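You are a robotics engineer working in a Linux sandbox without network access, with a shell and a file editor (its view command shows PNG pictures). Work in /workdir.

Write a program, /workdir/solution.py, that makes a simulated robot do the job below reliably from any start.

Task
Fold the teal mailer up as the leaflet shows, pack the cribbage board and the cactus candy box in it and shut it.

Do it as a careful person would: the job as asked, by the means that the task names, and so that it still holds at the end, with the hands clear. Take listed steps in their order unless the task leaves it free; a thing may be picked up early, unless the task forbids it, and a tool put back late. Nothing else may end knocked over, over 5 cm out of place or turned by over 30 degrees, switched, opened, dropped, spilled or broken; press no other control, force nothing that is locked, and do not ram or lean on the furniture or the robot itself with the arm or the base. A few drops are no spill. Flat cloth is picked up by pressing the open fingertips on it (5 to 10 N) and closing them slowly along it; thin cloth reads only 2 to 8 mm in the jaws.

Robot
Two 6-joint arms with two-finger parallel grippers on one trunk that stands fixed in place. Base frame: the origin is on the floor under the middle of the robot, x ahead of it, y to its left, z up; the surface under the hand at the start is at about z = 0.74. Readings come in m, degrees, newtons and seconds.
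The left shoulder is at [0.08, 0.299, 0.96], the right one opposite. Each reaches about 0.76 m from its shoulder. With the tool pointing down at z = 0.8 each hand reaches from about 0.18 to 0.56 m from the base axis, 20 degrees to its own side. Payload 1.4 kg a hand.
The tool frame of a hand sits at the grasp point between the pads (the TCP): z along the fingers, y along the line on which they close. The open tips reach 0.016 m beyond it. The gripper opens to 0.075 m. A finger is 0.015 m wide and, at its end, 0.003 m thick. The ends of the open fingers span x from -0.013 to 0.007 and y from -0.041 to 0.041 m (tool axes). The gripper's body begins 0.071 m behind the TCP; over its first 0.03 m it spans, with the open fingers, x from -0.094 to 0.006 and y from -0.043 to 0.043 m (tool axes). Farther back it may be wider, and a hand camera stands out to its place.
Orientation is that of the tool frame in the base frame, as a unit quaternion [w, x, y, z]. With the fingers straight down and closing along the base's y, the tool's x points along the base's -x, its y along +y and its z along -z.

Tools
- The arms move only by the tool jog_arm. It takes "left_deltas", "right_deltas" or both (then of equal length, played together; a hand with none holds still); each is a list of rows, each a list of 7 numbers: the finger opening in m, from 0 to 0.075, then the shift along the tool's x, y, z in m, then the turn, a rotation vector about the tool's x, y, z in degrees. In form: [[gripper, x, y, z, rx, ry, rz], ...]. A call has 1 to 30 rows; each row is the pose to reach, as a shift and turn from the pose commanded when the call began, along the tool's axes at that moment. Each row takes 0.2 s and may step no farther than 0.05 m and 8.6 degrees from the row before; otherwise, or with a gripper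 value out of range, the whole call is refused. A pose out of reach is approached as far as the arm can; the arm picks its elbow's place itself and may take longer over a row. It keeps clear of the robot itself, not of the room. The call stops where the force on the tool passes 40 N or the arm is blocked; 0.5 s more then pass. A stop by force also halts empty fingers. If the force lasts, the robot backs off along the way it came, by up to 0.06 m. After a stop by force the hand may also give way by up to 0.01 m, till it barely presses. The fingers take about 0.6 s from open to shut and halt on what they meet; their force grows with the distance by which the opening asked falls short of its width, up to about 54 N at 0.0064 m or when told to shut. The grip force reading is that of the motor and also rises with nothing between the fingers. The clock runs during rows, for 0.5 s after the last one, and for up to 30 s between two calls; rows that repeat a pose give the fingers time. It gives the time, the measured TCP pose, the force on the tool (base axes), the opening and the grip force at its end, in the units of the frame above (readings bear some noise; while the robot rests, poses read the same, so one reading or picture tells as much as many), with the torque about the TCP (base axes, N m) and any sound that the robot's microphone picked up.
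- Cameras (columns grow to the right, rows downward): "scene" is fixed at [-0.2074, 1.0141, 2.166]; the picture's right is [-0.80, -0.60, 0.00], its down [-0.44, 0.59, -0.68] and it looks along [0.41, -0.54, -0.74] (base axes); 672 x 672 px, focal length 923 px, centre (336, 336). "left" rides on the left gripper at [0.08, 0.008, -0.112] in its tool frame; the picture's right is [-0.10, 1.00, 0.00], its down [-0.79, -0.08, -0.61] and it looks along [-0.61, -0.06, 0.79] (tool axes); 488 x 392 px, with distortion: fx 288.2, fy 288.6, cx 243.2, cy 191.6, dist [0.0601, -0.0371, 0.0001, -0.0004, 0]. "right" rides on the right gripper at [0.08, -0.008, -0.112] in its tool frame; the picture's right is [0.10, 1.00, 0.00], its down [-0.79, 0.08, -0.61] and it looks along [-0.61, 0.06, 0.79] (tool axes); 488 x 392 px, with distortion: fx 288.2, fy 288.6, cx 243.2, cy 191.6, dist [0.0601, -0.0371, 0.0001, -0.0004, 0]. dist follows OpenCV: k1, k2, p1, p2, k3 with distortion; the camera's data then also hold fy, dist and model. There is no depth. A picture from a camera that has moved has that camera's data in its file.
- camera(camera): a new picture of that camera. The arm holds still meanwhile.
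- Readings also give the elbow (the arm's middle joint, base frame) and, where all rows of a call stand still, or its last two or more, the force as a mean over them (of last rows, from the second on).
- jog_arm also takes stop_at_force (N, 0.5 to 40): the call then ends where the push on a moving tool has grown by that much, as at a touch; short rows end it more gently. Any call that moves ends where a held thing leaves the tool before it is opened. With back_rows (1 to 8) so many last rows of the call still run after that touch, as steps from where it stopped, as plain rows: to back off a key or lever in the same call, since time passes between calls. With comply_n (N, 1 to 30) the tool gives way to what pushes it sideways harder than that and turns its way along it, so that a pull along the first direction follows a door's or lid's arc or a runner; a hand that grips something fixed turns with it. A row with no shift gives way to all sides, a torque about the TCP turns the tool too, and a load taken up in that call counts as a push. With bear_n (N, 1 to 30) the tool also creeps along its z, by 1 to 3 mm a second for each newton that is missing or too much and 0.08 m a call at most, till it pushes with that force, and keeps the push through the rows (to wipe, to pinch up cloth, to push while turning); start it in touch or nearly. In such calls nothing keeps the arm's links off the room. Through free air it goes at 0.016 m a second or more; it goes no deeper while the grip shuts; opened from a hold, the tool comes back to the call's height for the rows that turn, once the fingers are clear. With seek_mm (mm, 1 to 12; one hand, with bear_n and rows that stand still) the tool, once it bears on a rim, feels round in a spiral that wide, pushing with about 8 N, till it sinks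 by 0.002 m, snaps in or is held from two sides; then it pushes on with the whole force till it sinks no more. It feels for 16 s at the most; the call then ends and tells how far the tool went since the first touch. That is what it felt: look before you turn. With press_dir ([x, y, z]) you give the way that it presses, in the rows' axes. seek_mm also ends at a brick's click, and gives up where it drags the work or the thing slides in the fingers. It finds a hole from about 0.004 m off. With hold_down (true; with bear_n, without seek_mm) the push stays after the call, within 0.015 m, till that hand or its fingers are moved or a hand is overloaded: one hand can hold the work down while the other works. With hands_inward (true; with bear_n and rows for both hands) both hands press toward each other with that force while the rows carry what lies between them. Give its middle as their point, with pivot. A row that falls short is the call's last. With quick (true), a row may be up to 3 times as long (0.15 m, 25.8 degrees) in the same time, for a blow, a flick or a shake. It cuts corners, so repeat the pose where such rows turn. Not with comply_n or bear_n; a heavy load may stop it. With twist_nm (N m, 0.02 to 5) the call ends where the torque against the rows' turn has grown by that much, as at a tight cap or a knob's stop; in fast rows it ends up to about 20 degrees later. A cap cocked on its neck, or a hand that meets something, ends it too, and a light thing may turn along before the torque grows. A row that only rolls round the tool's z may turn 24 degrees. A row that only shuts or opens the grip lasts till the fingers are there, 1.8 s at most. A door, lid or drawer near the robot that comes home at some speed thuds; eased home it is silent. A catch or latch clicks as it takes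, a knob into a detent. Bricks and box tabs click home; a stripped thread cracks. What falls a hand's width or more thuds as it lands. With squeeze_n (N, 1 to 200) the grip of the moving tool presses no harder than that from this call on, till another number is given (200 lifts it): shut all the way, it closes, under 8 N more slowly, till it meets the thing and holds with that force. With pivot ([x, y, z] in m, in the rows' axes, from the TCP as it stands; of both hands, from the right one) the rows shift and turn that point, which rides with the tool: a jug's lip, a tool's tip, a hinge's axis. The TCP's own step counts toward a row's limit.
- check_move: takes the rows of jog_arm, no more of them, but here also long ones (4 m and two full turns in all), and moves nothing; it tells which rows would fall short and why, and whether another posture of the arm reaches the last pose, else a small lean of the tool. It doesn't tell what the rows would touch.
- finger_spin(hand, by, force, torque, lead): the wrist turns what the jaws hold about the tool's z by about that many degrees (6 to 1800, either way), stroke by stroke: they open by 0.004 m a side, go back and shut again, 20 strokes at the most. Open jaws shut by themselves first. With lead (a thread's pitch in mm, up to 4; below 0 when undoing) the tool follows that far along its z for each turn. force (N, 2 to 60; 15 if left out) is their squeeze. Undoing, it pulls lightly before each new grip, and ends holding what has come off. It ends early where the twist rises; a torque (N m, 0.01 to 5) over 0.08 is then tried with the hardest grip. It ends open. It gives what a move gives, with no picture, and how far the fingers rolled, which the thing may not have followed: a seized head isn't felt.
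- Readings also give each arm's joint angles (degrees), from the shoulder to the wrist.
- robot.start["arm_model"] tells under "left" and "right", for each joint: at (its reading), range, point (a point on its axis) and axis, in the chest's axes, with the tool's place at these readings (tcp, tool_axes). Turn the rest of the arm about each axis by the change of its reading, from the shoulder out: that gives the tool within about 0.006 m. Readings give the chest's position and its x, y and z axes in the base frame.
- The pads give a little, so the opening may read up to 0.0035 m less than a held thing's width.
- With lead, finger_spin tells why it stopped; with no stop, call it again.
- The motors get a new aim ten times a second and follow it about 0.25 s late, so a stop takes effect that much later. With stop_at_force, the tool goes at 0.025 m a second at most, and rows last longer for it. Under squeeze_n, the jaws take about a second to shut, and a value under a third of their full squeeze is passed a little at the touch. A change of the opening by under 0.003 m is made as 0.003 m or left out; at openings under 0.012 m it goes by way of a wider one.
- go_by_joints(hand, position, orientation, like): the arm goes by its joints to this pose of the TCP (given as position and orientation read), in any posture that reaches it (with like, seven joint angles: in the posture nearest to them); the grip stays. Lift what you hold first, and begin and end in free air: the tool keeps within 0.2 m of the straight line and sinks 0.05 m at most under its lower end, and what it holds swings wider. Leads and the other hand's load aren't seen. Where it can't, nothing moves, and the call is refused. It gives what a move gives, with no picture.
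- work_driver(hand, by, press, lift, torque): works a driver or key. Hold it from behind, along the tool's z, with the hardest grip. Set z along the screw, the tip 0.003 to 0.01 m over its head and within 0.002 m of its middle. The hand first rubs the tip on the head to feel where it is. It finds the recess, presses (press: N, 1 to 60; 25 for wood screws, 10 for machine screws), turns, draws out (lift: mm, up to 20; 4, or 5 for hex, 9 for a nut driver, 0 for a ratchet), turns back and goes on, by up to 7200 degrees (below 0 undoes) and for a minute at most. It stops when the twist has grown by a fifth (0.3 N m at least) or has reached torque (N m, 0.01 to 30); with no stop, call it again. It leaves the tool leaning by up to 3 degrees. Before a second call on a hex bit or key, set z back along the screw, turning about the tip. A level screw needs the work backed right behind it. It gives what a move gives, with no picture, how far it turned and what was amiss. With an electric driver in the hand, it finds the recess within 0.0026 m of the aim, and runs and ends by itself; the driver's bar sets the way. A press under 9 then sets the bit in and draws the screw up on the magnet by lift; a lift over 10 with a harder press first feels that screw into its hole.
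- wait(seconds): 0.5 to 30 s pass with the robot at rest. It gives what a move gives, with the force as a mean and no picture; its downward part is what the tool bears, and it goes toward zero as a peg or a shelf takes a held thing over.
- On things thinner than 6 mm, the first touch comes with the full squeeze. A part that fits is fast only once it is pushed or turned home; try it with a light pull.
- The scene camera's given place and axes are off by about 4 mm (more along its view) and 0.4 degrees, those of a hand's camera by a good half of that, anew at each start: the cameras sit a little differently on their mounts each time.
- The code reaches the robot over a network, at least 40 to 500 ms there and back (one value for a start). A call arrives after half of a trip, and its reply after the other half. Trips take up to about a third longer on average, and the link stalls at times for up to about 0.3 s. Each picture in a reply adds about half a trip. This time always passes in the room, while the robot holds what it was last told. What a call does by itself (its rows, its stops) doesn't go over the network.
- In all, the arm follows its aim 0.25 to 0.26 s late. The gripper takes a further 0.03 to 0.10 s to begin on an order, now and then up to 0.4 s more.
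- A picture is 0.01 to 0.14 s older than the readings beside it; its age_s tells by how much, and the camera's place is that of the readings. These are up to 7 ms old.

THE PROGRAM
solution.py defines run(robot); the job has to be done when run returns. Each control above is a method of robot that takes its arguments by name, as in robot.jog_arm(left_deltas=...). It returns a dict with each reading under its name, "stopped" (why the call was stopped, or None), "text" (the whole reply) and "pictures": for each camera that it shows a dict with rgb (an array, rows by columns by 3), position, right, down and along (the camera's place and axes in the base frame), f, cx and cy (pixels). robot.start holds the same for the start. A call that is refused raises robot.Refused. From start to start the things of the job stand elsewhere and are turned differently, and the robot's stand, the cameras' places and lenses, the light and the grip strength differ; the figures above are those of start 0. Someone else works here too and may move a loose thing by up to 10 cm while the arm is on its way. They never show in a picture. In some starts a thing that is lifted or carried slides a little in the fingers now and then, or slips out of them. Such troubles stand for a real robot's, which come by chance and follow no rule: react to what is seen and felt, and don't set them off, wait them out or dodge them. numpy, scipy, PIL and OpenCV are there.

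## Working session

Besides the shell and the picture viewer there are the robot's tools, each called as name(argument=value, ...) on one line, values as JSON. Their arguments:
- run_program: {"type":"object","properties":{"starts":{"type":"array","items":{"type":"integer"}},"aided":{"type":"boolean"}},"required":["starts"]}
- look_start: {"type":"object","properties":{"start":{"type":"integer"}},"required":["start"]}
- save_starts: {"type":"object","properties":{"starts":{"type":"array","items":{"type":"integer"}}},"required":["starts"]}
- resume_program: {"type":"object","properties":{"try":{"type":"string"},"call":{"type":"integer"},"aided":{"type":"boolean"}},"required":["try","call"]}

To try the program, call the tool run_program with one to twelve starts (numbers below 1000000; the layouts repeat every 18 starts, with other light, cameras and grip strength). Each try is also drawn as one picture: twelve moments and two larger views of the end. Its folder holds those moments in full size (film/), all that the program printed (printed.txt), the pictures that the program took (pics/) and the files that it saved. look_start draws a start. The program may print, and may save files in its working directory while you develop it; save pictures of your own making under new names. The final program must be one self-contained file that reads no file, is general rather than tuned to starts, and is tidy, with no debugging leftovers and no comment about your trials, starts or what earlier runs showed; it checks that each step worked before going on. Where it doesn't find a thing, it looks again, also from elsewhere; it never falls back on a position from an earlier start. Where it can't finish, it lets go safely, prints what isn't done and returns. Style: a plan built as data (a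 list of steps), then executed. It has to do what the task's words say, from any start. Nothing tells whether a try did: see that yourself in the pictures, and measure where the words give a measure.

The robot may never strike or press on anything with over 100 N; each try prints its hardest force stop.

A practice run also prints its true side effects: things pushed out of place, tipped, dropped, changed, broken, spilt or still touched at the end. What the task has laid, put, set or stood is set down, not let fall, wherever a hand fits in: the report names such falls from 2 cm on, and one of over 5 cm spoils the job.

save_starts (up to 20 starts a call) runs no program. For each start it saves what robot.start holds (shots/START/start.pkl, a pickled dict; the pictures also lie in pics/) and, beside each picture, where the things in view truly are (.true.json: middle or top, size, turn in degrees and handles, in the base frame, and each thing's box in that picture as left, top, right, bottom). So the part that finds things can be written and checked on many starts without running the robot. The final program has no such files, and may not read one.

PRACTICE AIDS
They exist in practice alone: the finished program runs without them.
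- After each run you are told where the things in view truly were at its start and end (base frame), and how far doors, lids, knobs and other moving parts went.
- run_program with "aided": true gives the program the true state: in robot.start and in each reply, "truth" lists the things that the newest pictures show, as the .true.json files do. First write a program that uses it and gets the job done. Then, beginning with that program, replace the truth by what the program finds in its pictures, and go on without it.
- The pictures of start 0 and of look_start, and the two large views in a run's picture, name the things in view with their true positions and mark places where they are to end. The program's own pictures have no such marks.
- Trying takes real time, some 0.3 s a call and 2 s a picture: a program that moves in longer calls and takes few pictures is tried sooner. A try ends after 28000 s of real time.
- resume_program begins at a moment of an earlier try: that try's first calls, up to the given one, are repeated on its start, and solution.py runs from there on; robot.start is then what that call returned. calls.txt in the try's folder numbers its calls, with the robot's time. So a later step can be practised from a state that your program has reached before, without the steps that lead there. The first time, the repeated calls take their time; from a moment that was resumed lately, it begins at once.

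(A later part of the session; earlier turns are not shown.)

```bash
cd /workdir; tail -3 runs/048_start11/calls.txt; cat solution.py; cat dev/bot3.py; cat dev/ops.py
```

```text
125 242.8 s jog_arm
126 242.9 s camera
127 243.2 s camera
import sys; sys.path.insert(0,'/workdir/dev')
from ops import *
@guarded
def run(robot):
    b=Bot3.load(robot,'c'); Q=b.Q
    park(b,L,(.51,.288),22+180,(.33,.45),180)
    overbend_front(b,-25,boxpose(.375,.06,-68))
    backwall(b); b.go(right=T(ori(130),(.30,-.2,.88)))
    overbend_back(b,L,boxpose(.38,.02,-90)); b.cam('scene'); b.ckpt('h')
from lib import *
from est import *
from card import truthM, short
import warnings, os, glob; warnings.simplefilter('ignore')
KJ=np.array([80,80,80,10,10,10.]); DB=np.radians([.2,.6,.6,.5,.5,.4])
def fmt(v,k=1): return '['+' '.join(f'{a:.{k}f}' for a in v)+']'
class Abort(Exception): pass
class Bot3(Bot):
    def __init__(s,robot):
        super().__init__(robot); s.w=World(s.arm); w=s.w
        M=truthM(robot.start['truth']); w.x[48:51]=M[:3,3]; w.x[53]=np.arctan2(M[1,0],M[0,0]); s.M0=M
        s.qd={h:s.qr(h) for h in H}; s.des={h:s.tip(h) for h in H}; s.dirn={h:np.zeros(6) for h in H}; s.F={h:np.zeros(3) for h in H}
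        s.at={h:np.zeros(3) for h in H}; s.ang={}; s.bias={h:np.zeros(6) for h in H}; s.npic=0; s.seen={}
        for h in H: w.see_tips(h,robot.start['pictures'][h],inv(s.pose(h)@TIP)@campose(robot.start['pictures'][h]))
    def ckpt(s,name):
        d={k:v for k,v in s.__dict__.items() if k not in('r','log','last')}; d['last']={k:v for k,v in s.last.items() if k!='pictures'}
        os.makedirs('/workdir/ck',exist_ok=True); pickle.dump(d,open(f"/workdir/ck/{name}.pkl",'wb')); print('ckpt',name,'t',s.last['time'])
    @classmethod
    def load(c,robot,name):
        s=c.__new__(c); s.__dict__.update(pickle.load(open(f"/workdir/ck/{name}.pkl",'rb'))); s.r=robot; s.log=[]; s.__dict__.setdefault('bias',{h:np.zeros(6) for h in H})
        s.M0=s.M; print('resume',name,s.last['time'],robot.start.get('time')); return s
    @property
    def M(s): return s.w.box()
    def qr(s,h): return s.arm[h].ik(s.pose(h),s.q(h))[0]
    def tip(s,h): return s.w.tip(h,s.qr(h))
    def P(s,p,z,x,off=(0,0,0)): return s.M@T(tool(z,x),np.array(p,float)/1000)@T(None,-np.array(off,float)/1000)
    def note(s,tr):
        for t in tr:
            if 'now' in t: s.ang[short(t['name'])]=t['now']
            s.seen[t['name']]=t
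    def look(s,h,cheat=True,quiet=False):
        d=s.cam(h); s.note(s.truth.values()); s.truth={}; w=s.w
        if cheat:
            for n,a in s.ang.items():
                if abs(a)>.7 or abs(w.angles()[n])>.7: w.set_angle(n,a,1)
        s.npic+=1; s.log[-1]['ang']=dict(s.ang); s.log[-1]['w']=(w.x.copy(),w.P.copy())
        if h=='scene': return w.fit(h,d,None,campose(d),draw=f'fit{s.npic:03d}.png')
        m=inv(s.pose(h)@TIP)@campose(d); q=s.qr(h)
        if s.last[h+'_finger_gap']>.0745 and len(w.shift[h])<4: w.see_tips(h,d,m)
        w.moved(h,q); A=inv(s.M)@s.tip(h); i=w.fit(h,d,q,w.mount(h,m),draw=f'fit{s.npic:03d}.png'); B=inv(s.M)@s.tip(h)
        if not quiet or not i['ok']: print(f"  look{s.npic} {h[0]} {i['n']}/{i['of']} chi{i['chi']:.0f}",fmt((B-A)[:3,3]*1000),'' if i['ok'] else 'BAD')
        for k in H: s.des[k]=w.tip(k,s.qd[k])
        return i
    def go(s,left=None,right=None,gl=None,gr=None,Fl=None,Fr=None,v=.03,w=6,hold=1,ff=1.,free=True,Tl=None,Tr=None,**kw):
        way={h:([p] if isinstance(p,np.ndarray) else list(p)) for h,p in (('left',left),('right',right)) if p is not None}
        Fn={}
        for h,F in(('left',Fl),('right',Fr)):
            if F is not None: way.setdefault(h,[s.des[h]]); Fn[h]=np.array(F,float).reshape(-1,3)@s.M[:3,:3].T
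        if not way: return s.move(gl=gl,gr=gr,hold=hold)
        n=max(len(p) for p in way.values()); Fw={}
        for h in way:
            way[h]=[s.des[h]]+way[h]+[way[h][-1]]*(n-len(way[h])); f=list(Fn.get(h,[s.F[h]])); Fw[h]=[s.F[h]]+f+[f[-1]]*(n-len(f))
        rows={h:[] for h in way}; g=dict(left=gl,right=gr); gw={h:[s.grip[h]]+list(g[h])+[g[h][-1]]*n for h in way if np.ndim(g[h])}; gr_={h:[] for h in gw}
        s.__dict__.setdefault('Tq',{h:np.zeros(3) for h in H}); T0=dict(s.Tq)
        for h,t in(('left',Tl),('right',Tr)):
            if t is not None: s.Tq[h]=s.M[:3,:3]@np.array(t,float)
        for i in range(n):
            k=max(1,int(np.ceil(max(max(d[0]/v,d[1]/w,np.linalg.norm(Fw[h][i+1]-Fw[h][i])/2.5) for h in way for d in [dist(way[h][i],way[h][i+1])])-1e-6)))
            for h in way: rows[h]+=[(interp(way[h][i],way[h][i+1],(j+1)/k),Fw[h][i]+(Fw[h][i+1]-Fw[h][i])*(j+1)/k) for j in range(k)]
            for h in gw: gr_[h]+=[gw[h][i]+(gw[h][i+1]-gw[h][i])*(j+1)/k for j in range(k)]
        out={}; g.update(gr_); gl,gr=g['left'],g['right']
        for h in way:
            q=s.qd[h]; o=[]; bad=0
            for j,(G,F) in enumerate(rows[h]):
                qn,e=s.w.ik(h,G,q); dq=qn-q; q=qn; bad=max(bad,e)
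                s.dirn[h]=np.clip(s.dirn[h]+dq/np.radians(.15),-1,1)
                Mq,J,_=s.arm[h].fk(q,True); Jt=J[:3]+np.cross(J[3:].T,Mq[:3,:3]@(s.at[h]+[0,0,.016])).T
                o.append(s.arm[h].fk(q+s.bias[h]+ff*DB*s.dirn[h]+(Jt.T@F+J[3:].T@(T0[h]+(s.Tq[h]-T0[h])*min(1,(j+1)/3)))/KJ))
            if bad>1e-3: print('   IK fails',h,round(bad,3),np.degrees(q).round())
            s.qd[h]=q; s.des[h]=G; s.F[h]=F; out[h]=o
        if s.__dict__.get('chk',1):
            import plan
            Mi=inv(s.M); worst={}; N=len(rows[h])
            for j in range(N-1,-1,-3):
                st={h:rows[h][j] if h in rows else (s.des[h],s.F[h]) for h in H}
                c=plan.check(s.M,s.ang,{h:(Mi@st[h][0],1000*(s.grip[h] if g[h] is None else g[h][j] if h in gw else g[h]),Mi[:3,:3]@st[h][1]) for h in H},{h:s.qd[h] for h in H})
                for n,v in c.items(): worst[n]=min(worst.get(n,v),v)
            wn=' '.join(f'{n}={v:.0f}({t})' for n,(v,t) in worst.items() if n[1:] in('joint','shelf','arm','ands') and v<(5 if n[1:]=='joint' else 12))
            if wn and wn!=s.__dict__.get('wn'): print('   warn',wn)
            s.wn=wn
            if min(worst['lshelf'][0],worst['rshelf'][0])<8 or worst['hands'][0]<0: raise Abort
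        r=s.move(**out,gl=gl,gr=gr,v=.048,w=8.4,hold=hold,**kw); s.note(r.get('truth',[]))
        if s.log[-1]['kind']=='stop':
            if not kw: s.show('STOP'); raise Abort
            for h in way: s.qd[h]=s.qr(h); s.des[h]=s.tip(h); s.F[h]=np.zeros(3)
        else:
            for h in way:
                if not s.F[h].any() and free: s.bias[h]=np.clip(s.bias[h]+s.qd[h]-s.qr(h),-rad(3),rad(3))
        return r
    def show(s,tag,hs=H,off=(0,0,0)):
        Mi=inv(s.M); o=tag; off=np.r_[np.array(off)/1000,1]
        for h in hs:
            p=(Mi@s.tip(h)@off)[:3]*1000; d=(Mi@s.des[h]@off)[:3]*1000
            o+=f" |{h[0]}{fmt(p)} e{fmt(p-d)} F{fmt(Mi[:3,:3]@s.last[h+'_wrist_force'],0)}"
            if s.grip[h]>0 or s.last[h+'_finger_gap']>.001: o+=f" g{s.last[h+'_finger_gap']*1000:.1f}/{s.last[h+'_finger_force']:.0f}"
        T_={short(t['name']):t for t in s.last.get('truth',[])}
        m=T_.get('tm')
        if m:
            d=(inv(s.M0)@[*m['centre'],1])[:3]*1000; y=(m['yaw']-np.degrees(np.arctan2(s.M0[1,0],s.M0[0,0]))+270)%360-180 if 0 else (m['yaw']-np.degrees(np.arctan2(s.M0[1,0],s.M0[0,0]))+180)%360-180
            if np.abs(d[:2]).max()>1.9 or abs(y)>1.2 or m['tilt']: o+=f" |M{fmt(d,0)} {y:.0f} t{m['tilt']}"
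        o+=' '+' '.join(f"{n}={t['now']:.0f}" for n,t in sorted(T_.items()) if abs(t.get('now',0))>.7)
        print(o)
def ori(az,lx=0,ly=0): return rv(rad([-ly,lx,0]))@tool((0,0,-1),(np.cos(rad(az)),np.sin(rad(az)),0))
def pose(p,o,off=(0,0,0)): return T(ori(*o),np.array(p,float)/1000)@T(None,-np.array(off,float)/1000)
def boxpose(x,y,yaw): return T(Rz(yaw),(x,y,.74))
def at(ang,n,x,y,z=0): return (frames(ang)[n]@[x/1000,y/1000,z/1000,1])[:3]*1000
def Q(s,p,o,off=(0,0,0)): return s.M@pose(p,o,off)
Bot3.Q=Q
def where(s):
    M=s.M; t=s.seen.get('teal mailer',{}); print('  box est',fmt(M[:3,3]*1000),round(np.degrees(np.arctan2(M[1,0],M[0,0])),1),'true',t.get('centre'),t.get('yaw'))
Bot3.where=where
def cheat_box(s):
    t=s.seen['teal mailer']; w=s.w
    for i,v,sd in((48,t['centre'][0],.002),(49,t['centre'][1],.002),(53,rad(t['yaw']),rad(1))): w.reset(i,v,sd)
Bot3.cheat_box=cheat_box
def drag2(b,Mt,N=6,mu=.6,r=.135):
    M0=b.M; th=np.degrees(logR(Mt[:3,:3]@M0[:3,:3].T)[2]); u=M0[:3,:3]@[-r,0,0]
    loc={h:inv(M0)@np.r_[M0[:3,3]+s*u+[0,0,.003],1] for h,s in zip(H,(1,-1))}
    R={'left':ori(170),'right':ori(190)}
    G=lambda M,h,dz=0:T(R[h],(M@loc[h])[:3]+[0,0,dz])
    b.go(**{h:G(M0,h,.05) for h in H},gl=0,gr=0); b.look('left',quiet=True); b.look('right',quiet=True)
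    b.go(**{h:G(M0,h,.004) for h in H}); b.go(**{h:G(M0,h) for h in H},Fl=(0,0,-N),Fr=(0,0,-N),v=.005)
    loc={h:inv(M0)@np.r_[b.tip(h)[:2,3],.743,1] for h in H}
    for it in range(2):
        p={h:b.tip(h)[:3,3] for h in H}; a=loc['left']-loc['right']; c=p['left']-p['right']
        yaw=np.degrees(np.arctan2(c[1],c[0])-np.arctan2(a[1],a[0])); mid=(p['left']+p['right'])/2-Rz(yaw)@(loc['left']+loc['right'])[:3]/2
        M1=boxpose(mid[0],mid[1],yaw); d=dist(M1,Mt); print('  drag',fmt(mid*1000),round(yaw,1))
        if it: break
        n=max(1,int(d[1]/8)); Ms=[interp(M1,Mt,k/n) for k in range(n+1)]
        F={h:[] for h in H}
        for h in H:
            for A,B in zip(Ms,Ms[1:]):
                v=((B-A)@loc[h])[:3]; v[2]=0; v=v/max(np.linalg.norm(v),.003)*mu*N+[0,0,-N]; F[h].append(b.M[:3,:3].T@v)
        b.go(**{h:[G(M,h) for M in Ms] for h in H},Fl=[F['left'][0]]+F['left'],Fr=[F['right'][0]]+F['right'],v=.015); b.show('drag')
    cur={h:T(R[h],b.tip(h)[:3,3]) for h in H}
    b.go(**cur,Fl=(0,0,-N),Fr=(0,0,-N),hold=0); b.go(**{h:T(None,(0,0,.05))@cur[h] for h in H},Fl=(0,0,0),Fr=(0,0,0))
    w=b.w; w.x[48:50]=mid[:2]; w.x[53]=rad(yaw); w.loosen(15,8); b.look('left'); b.look('right'); b.where()
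def corner(o,d,gap=0,soft=.15):
    """finger-end corner that leads along d (box frame), in tool mm"""
    v=ori(*o).T@np.array(d,float); v/=np.linalg.norm(v)
    return np.array([7*np.clip(v[0]/soft,-1,1),(gap/2+3)*np.clip(v[1]/soft,-1,1),0])

def guarded(f):
    def run(robot):
        try: f(robot)
        except Abort: print('ABORT')
    return run
def home(h,z=.86): s=1 if h=='left' else -1; return T(ori(180),(.33,s*.33,z))
from bot3 import *
A=np.array; L='left'; R='right'; Z=A((0,0,1.))
def here(b,h,off=(0,0,0)): return (inv(b.M)@b.tip(h)@np.r_[A(off)/1000,1])[:3]*1000
def hol(g): return A((0,g/2+3,0))
def stroke(b,x,roll,g1,Fd=19,Flat=5):
    """first stroke on the flat front wall"""
    Q=b.Q; o=lambda a:(180,0,a); lif=A((0,-37.5,0)); ye=-114.6
    b.go(left=Q((x,ye-6,25),o(-4),lif),gl=.075); b.look(L,quiet=1)
    b.go(left=Q((x,ye-6,5),o(-4),lif)); b.look(L,quiet=1); b.at[L]=lif/1000
    b.go(left=Q((x,ye-6,-1),o(-4),lif),Fl=(0,0,-2),v=.005,hold=0)
    b.go(left=Q((x,ye+9,-1),o(-4),lif),Fl=(0,2,-2),v=.005)
    p=here(b,L,hol(75)); p[2]=3; b.at[L]=A((0,.028,0))
    b.go(left=Q(p,o(-2.3),hol(75)),Fl=(0,0,-Fd),hold=0); b.go(Fl=(0,Flat,-Fd),hold=0)
    b.go(left=Q(p,o(-2.3),hol(75)),gl=.069,hold=2); b.show('sq',[L],hol(72)); p[1]-=2
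    rollup(b,p,-2.3,roll,69,g1,3); b.w.x[48:51]+=b.M[:3,1]*.006; leave(b,p,roll,g1)
def rollup(b,p,a0,a1,g0,g1,parts=1,lx=0):
    o=lambda a:(180,lx*max(a,0)/a1,a); b.at[L]=hol(g0)/1000
    for t in np.split(np.linspace(0,1,7)[1:],parts):
        an=a0+(a1-a0)*t; gs=g0+(g1-g0)*t
        b.go(left=[b.Q(p-[0,4*k,0],o(a),hol(g+2)) for k,a,g in zip(t,an,gs)],gl=list(gs/1000),Tl=(-.4,0,0),w=2.5); b.show(f'r{an[-1]:.0f}',[L],hol(gs[-1]+2))
def leave(b,p,a,g,back=22):
    o=lambda a:(180,0,a); p=here(b,L,hol(g+2)); p[2]=3
    b.go(left=b.Q(p,o(a-back),hol(g+2)),Tl=(0,0,0),Fl=(0,0,-8),hold=0)
    b.go(left=b.Q(p+[0,2,0],o(a-back),hol(75)),gl=.075,hold=2)
    b.go(left=b.Q(p+[0,4,8],o(0),hol(75)),Fl=(0,0,0)); b.show('up',[L]); b.w.loosen(4,2); b.look(L); b.where()
def seat(b,x,d,Fd):
    o=(180,0,-1); p=A((x,-51.5+d+3,3.)); b.at[L]=hol(75)/1000
    b.go(left=b.Q(p+4*Z,o,hol(75)),gl=.075); b.go(left=b.Q(p,o,hol(75)),Fl=(0,0,-Fd),v=.005,hold=0); return p,o
def stroke2(b,x,roll,d=11,Fd=18):
    p,o=seat(b,x,d,Fd); g=63*np.cos(rad(b.ang['fw']))+d-5; b.go(Fl=(0,3,-Fd),hold=0)
    b.go(left=b.Q(p-[0,1,0],o,hol(g+2)),gl=g/1000,hold=3); b.show('sq',[L],hol(g+2)); p[1]-=2
    rollup(b,p,0,roll,g,g-11,3,-8); leave(b,p,roll,g-11)
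def shut(b,x,end,d=5,Fd=15):
    p,o=seat(b,x,d,Fd); g=63*np.cos(rad(b.ang['fw']))+d; oo=lambda a:(180,0,a)
    b.go(left=b.Q(p,o,hol(g)),gl=g/1000,hold=2); b.show('sq',[L],hol(g)); p[1]=-51.5+1.5+3
    for t in np.split(np.linspace(0,1,7)[1:],3):
        gs=g*(1-t); an=2+8*t
        b.go(left=[b.Q(p,oo(a),hol(k+3)) for a,k in zip(an,gs)],gl=list(gs/1000),v=.003,hold=2); b.show('close',[L],hol(gs[-1]+3))
    b.at[L]=np.zeros(3); c=A((x,-51.5,1.5)); off=(0,0,3)
    b.go(left=b.Q(c,oo(end),off),Fl=(0,0,-10),Tl=(-.4,0,0),w=2.5); b.show('end',[L],off)
    b.go(left=b.Q(c,oo(0),off),Fl=(0,0,-5),Tl=(0,0,0),w=2.5); b.show('back',[L],off)
    b.go(gl=.03,hold=3); b.go(left=b.Q(c+80*Z,oo(0)),Fl=(0,0,0)); b.show('up',[L]); b.w.loosen(4,2); b.look(L); b.where()
def contact(ang,n,E,u,o,s):
    """pose data of a closed fingertip pushing panel n's outer face; E edge point, u direction edge->crease (panel coords)"""
    f=frames(ang)[n]; e=at(ang,n,*E); nz=f[:3,2]; a=ori(*o)[:,2]; uu=f[:3,:2]@A(u,float)
    p=e+s*(a if a@nz<0 else uu); return p,corner(o,nz),nz
def sweep(b,h,angf,n,E,u,of,angles,s=15,T=2,Nr=0,other={},**kw):
    Ps=[];Fs=[]
    for a in angles:
        p,c,nz=contact(angf(a),n,E,u,of(a),s); Ps.append(b.Q(p,of(a),c)); Fs.append(nz*T+Nr*frames(angf(a))[n][:3,:2]@A(u,float))
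    b.at[h]=np.zeros(3); b.go(**{h:Ps,'F'+h[0]:Fs},**other,**kw); return c
def press(b,h,p,o,F,look=True):
    c=corner(o,(0,0,-1)); p=A(p,float); b.at[h]=c/1000
    b.go(**{h:b.Q(p+12*Z,o,c)})
    if look: b.look(h,quiet=1)
    b.go(**{h:b.Q(p,o,c)},v=.006,hold=0,free=False); b.go(**{'F'+h[0]:(0,0,-F)},hold=0)
def touch_edge(b,h,p,u,o,c,N,gap=0):
    Q=b.Q; p=A(p,float); u=A(u,float); b.at[h]=A(c)/1000; k=h[0]; mv=lambda P,**kw:b.go(**{h:Q(P,o,c)},**kw)
    mv(p-6*u+14*Z,**{'g'+k:gap}); b.look(h,quiet=1); mv(p-6*u+4*Z,v=.01)
    mv(p-6*u-Z,v=.005,hold=0,**{'F'+k:-2*Z}); mv(p+2*u-Z,v=.004,**{'F'+k:(N+1)*u-2*Z})
def wait(b,t):
    b.last=b.r.wait(seconds=t); b.note(b.last.get('truth',[]))
def inplane(a,lx,az=180):
    """tool in the plane of a wall rolled by a about x, leaning by lx along the wall"""
    return Rx(-a)@Ry(lx)@ori(az)
def QR(b,p,Rm,off=(0,0,0)): return b.M@T(Rm,A(p,float)/1000)@T(None,-A(off,float)/1000)
def shut2(b,x,end=52,d=5,Fd=15,t=12,lx=-14):
    p,o=seat(b,x,d,Fd); g=63*np.cos(rad(b.ang['fw']))+d; oo=lambda a:(180,0,a)
    b.go(left=b.Q(p,o,hol(g)),gl=g/1000,hold=2); b.show('sq',[L],hol(g)); p[1]=-51.5+1.5+3
    k=np.linspace(0,1,7)[1:]; gs=g*(1-k); an=2+8*k
    b.go(left=[QR(b,p+Z*1.5*t_,inplane(a,lx*t_),hol(g_+3)) for a,g_,t_ in zip(an,gs,k)],gl=list(gs/1000),v=.003,hold=2); b.show('close',[L],hol(gs[-1]+3))
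    b.at[L]=np.zeros(3); c=A((x,-51.5,1.5)); off=(0,0,5)
    b.go(left=[QR(b,c,inplane(a,lx),off) for a in(20,end)],Fl=(0,0,-5),Tl=(-.25,0,0),w=4); b.show('end',[L],off)
    wait(b,t); b.show('held',[L],off)
    b.go(left=[QR(b,c,inplane(a,lx),off) for a in(20,-3)],Fl=(0,0,-2),Tl=(0,0,0),w=4); b.show('back',[L],off)
    b.go(gl=.03,hold=3); b.go(left=b.Q(c+80*Z,oo(0)),Fl=(0,0,0)); b.show('up',[L]); b.w.loosen(4,2); b.look(L); b.where()
def park(b,h,c,yaw,to,toyaw):
    G=lambda p,y,z:T(ori(y),(p[0],p[1],.74+z)); k='g'+h[0]
    b.go(**{h:G(c,yaw,.10),k:.075}); b.go(**{h:G(c,yaw,.004)}); b.go(**{k:.03},hold=3); b.go(**{h:[G(c,yaw,.06),G(to,toyaw,.06),G(to,toyaw,.005)]}); b.go(**{k:.075},hold=3); b.go(**{h:G(to,toyaw,.10)})
def grasp_front(b,h,x,az,depth=22,lx=0):
    a=np.clip(b.ang['fw']-90,-25,0); c=A((x,-51.5,1.5)); G=lambda d:QR(b,c,inplane(a,lx,az),(0,0,d)); k='g'+h[0]
    b.go(**{h:G(80),k:.03}); b.look(h,quiet=1); b.go(**{h:G(depth)}); b.go(**{k:0},hold=3); b.show('grasp',[h])
def rolled(b,G,r):
    piv=A((88*np.sign(r),0,0))/1000; return b.M@T(Ry(r),piv-Ry(r)@piv)@inv(b.M)@G
def backwall(b):
    Q=b.Q; o=(290,-57,-18); cc=corner(o,(0,0,-1))
    b.go(left=Q((-190,215,70),o,cc),gl=0); b.look(L,quiet=1)
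    grasp_front(b,R,30,0); g=b.des[R]
    b.go(right=rolled(b,g,11),left=Q((-110,228,30),o,cc),w=3); b.show('tilt',[R])
    b.go(left=[Q((-95,228,4),o,cc),Q((-48,228,4),o,cc)],v=.015); b.show('under',[L],cc)
    b.go(right=rolled(b,g,1),w=3); oR=(0,0,-2); c=A((0,-18,0)); b.at[R]=c/1000
    b.go(right=Q((30,-33,14),oR,c),gr=.03,hold=2); b.show('rel',[R],c); b.go(right=Q((30,-33,3),oR,c),v=.006,hold=0,free=False); b.go(Fr=(0,0,-22),hold=0); b.show('press',[R],c); b.cam(L)
    Ps=[];Fs=[]
    for k,(w,l,y) in enumerate([(25,12,'e'),(42,18,'e'),(58,16,195),(70,10,150),(80,5,103),(102,0,103)],1):
        ang=dict(bw=w,l=l); t=min(1,k/4); o=A((290,-57,-18))*(1-t)+A((262,-51,16))*t
        if y=='e': p,c,nz=contact(ang,'tf',(-72.6,224),(1,0),o,26); F=.5
        else: n='l' if y>114 else 'bw'; nz=frames(ang)[n][:3,2]; p=at(ang,n,-60,y); c=corner(o,nz); F=1 if k<5 else 2.5
        Ps.append(Q(p+3*Z,o,c)); Fs.append(F*nz)
    b.at[L]=np.zeros(3); b.go(left=Ps,Fl=Fs,v=.015); b.show('swept',[L],c); wait(b,4)
    b.go(left=[Q((-62,72,52),o,c),Q((-150,135,80),o)],Fl=(0,0,0),v=.02); p=here(b,R); b.go(right=[Q(p+[0,-4,10],oR),Q(p+[0,-10,85],oR)],Fr=(0,0,0),gr=.04); b.show('free')
def overbend_front(b,x,Mt,end=53,lx=-14,t=12):
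    grasp_front(b,L,x,180,20,lx); c=A((x,-51.5,1.5)); E=lambda a:T(inplane(a,lx),c/1000)@T(None,(0,0,-.020)); M0=b.M; Mt=Mt.copy(); Mt[2,3]=M0[2,3]; a0=np.clip(b.ang['fw']-90,-25,0)
    b.go(left=[interp(M0,Mt,u)@E(a0*(1-u)) for u in(.5,1)],w=4,v=.012); setbox(b,Mt,0,0); b.M0=b.M; b.show('moved',[L]); b.at[L]=np.zeros(3)
    b.go(left=[b.M@E(a) for a in(20,38,end)],Fl=(0,0,-2),Tl=(-.15,0,0),w=4); b.show('end',[L]); wait(b,t); b.show('held',[L])
    b.go(left=[b.M@E(a) for a in(38,20,-4)],Fl=(0,0,0),Tl=(0,0,0),w=4); b.show('back',[L]); b.go(gl=.03,hold=2); b.go(left=b.M@E(-4)@T(None,(0,0,-.07))); b.w.loosen(5,3); b.look(L); b.where()
def setbox(b,Mt,mm=6,deg=3):
    w=b.w; w.x[48:50]=Mt[:2,3]; w.x[53]=np.arctan2(Mt[1,0],Mt[0,0]); w.loosen(mm,deg)
def overbend_back(b,h,Mt,top=143,t=12):
    s=-1 if h==L else 1; k='g'+h[0]
    E=lambda th,d=0:T(Rx(th-90)@Ry(s*30)@ori(0 if s<0 else 180),at(dict(bw=th),'bw',s*109,51.5+37,1.5)/1000)@T(None,(0,0,-d/1000))
    th=b.ang['bw']; tw=lambda G:T(Rz(s*6)@Rx(6)@G[:3,:3],G[:3,3])
    b.go(**{h:b.M@tw(E(th,55)),k:.03}); b.look(h); b.go(**{h:b.M@tw(E(th))},v=.015); b.show('at',[h]); b.cam(h); b.go(**{k:0},hold=3); b.show('grasp',[h])
    M0=b.M; Mt=Mt.copy(); Mt[2,3]=M0[2,3]
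    b.go(**{h:[interp(M0,Mt,u)@E(th+6+(95-th-6)*u) for u in(.25,.5,.75,1)]},w=4,v=.012); setbox(b,Mt,0,0); b.M0=b.M; b.show('moved',[h])
    for a in(120,132,top):
        b.go(**{h:[b.M@E(a-6),b.M@E(a)]},w=4); b.show(f'a{a}',[h])
    b.cam('scene'); wait(b,t); b.show('held',[h])
    b.go(**{h:[b.M@E(a) for a in(130,115,100,85)]},w=4); b.show('back',[h]); b.go(**{k:.03},hold=2); b.go(**{h:b.M@E(85,70)}); b.show('free',[h]); b.w.loosen(6,3); b.look(h); b.where()
```

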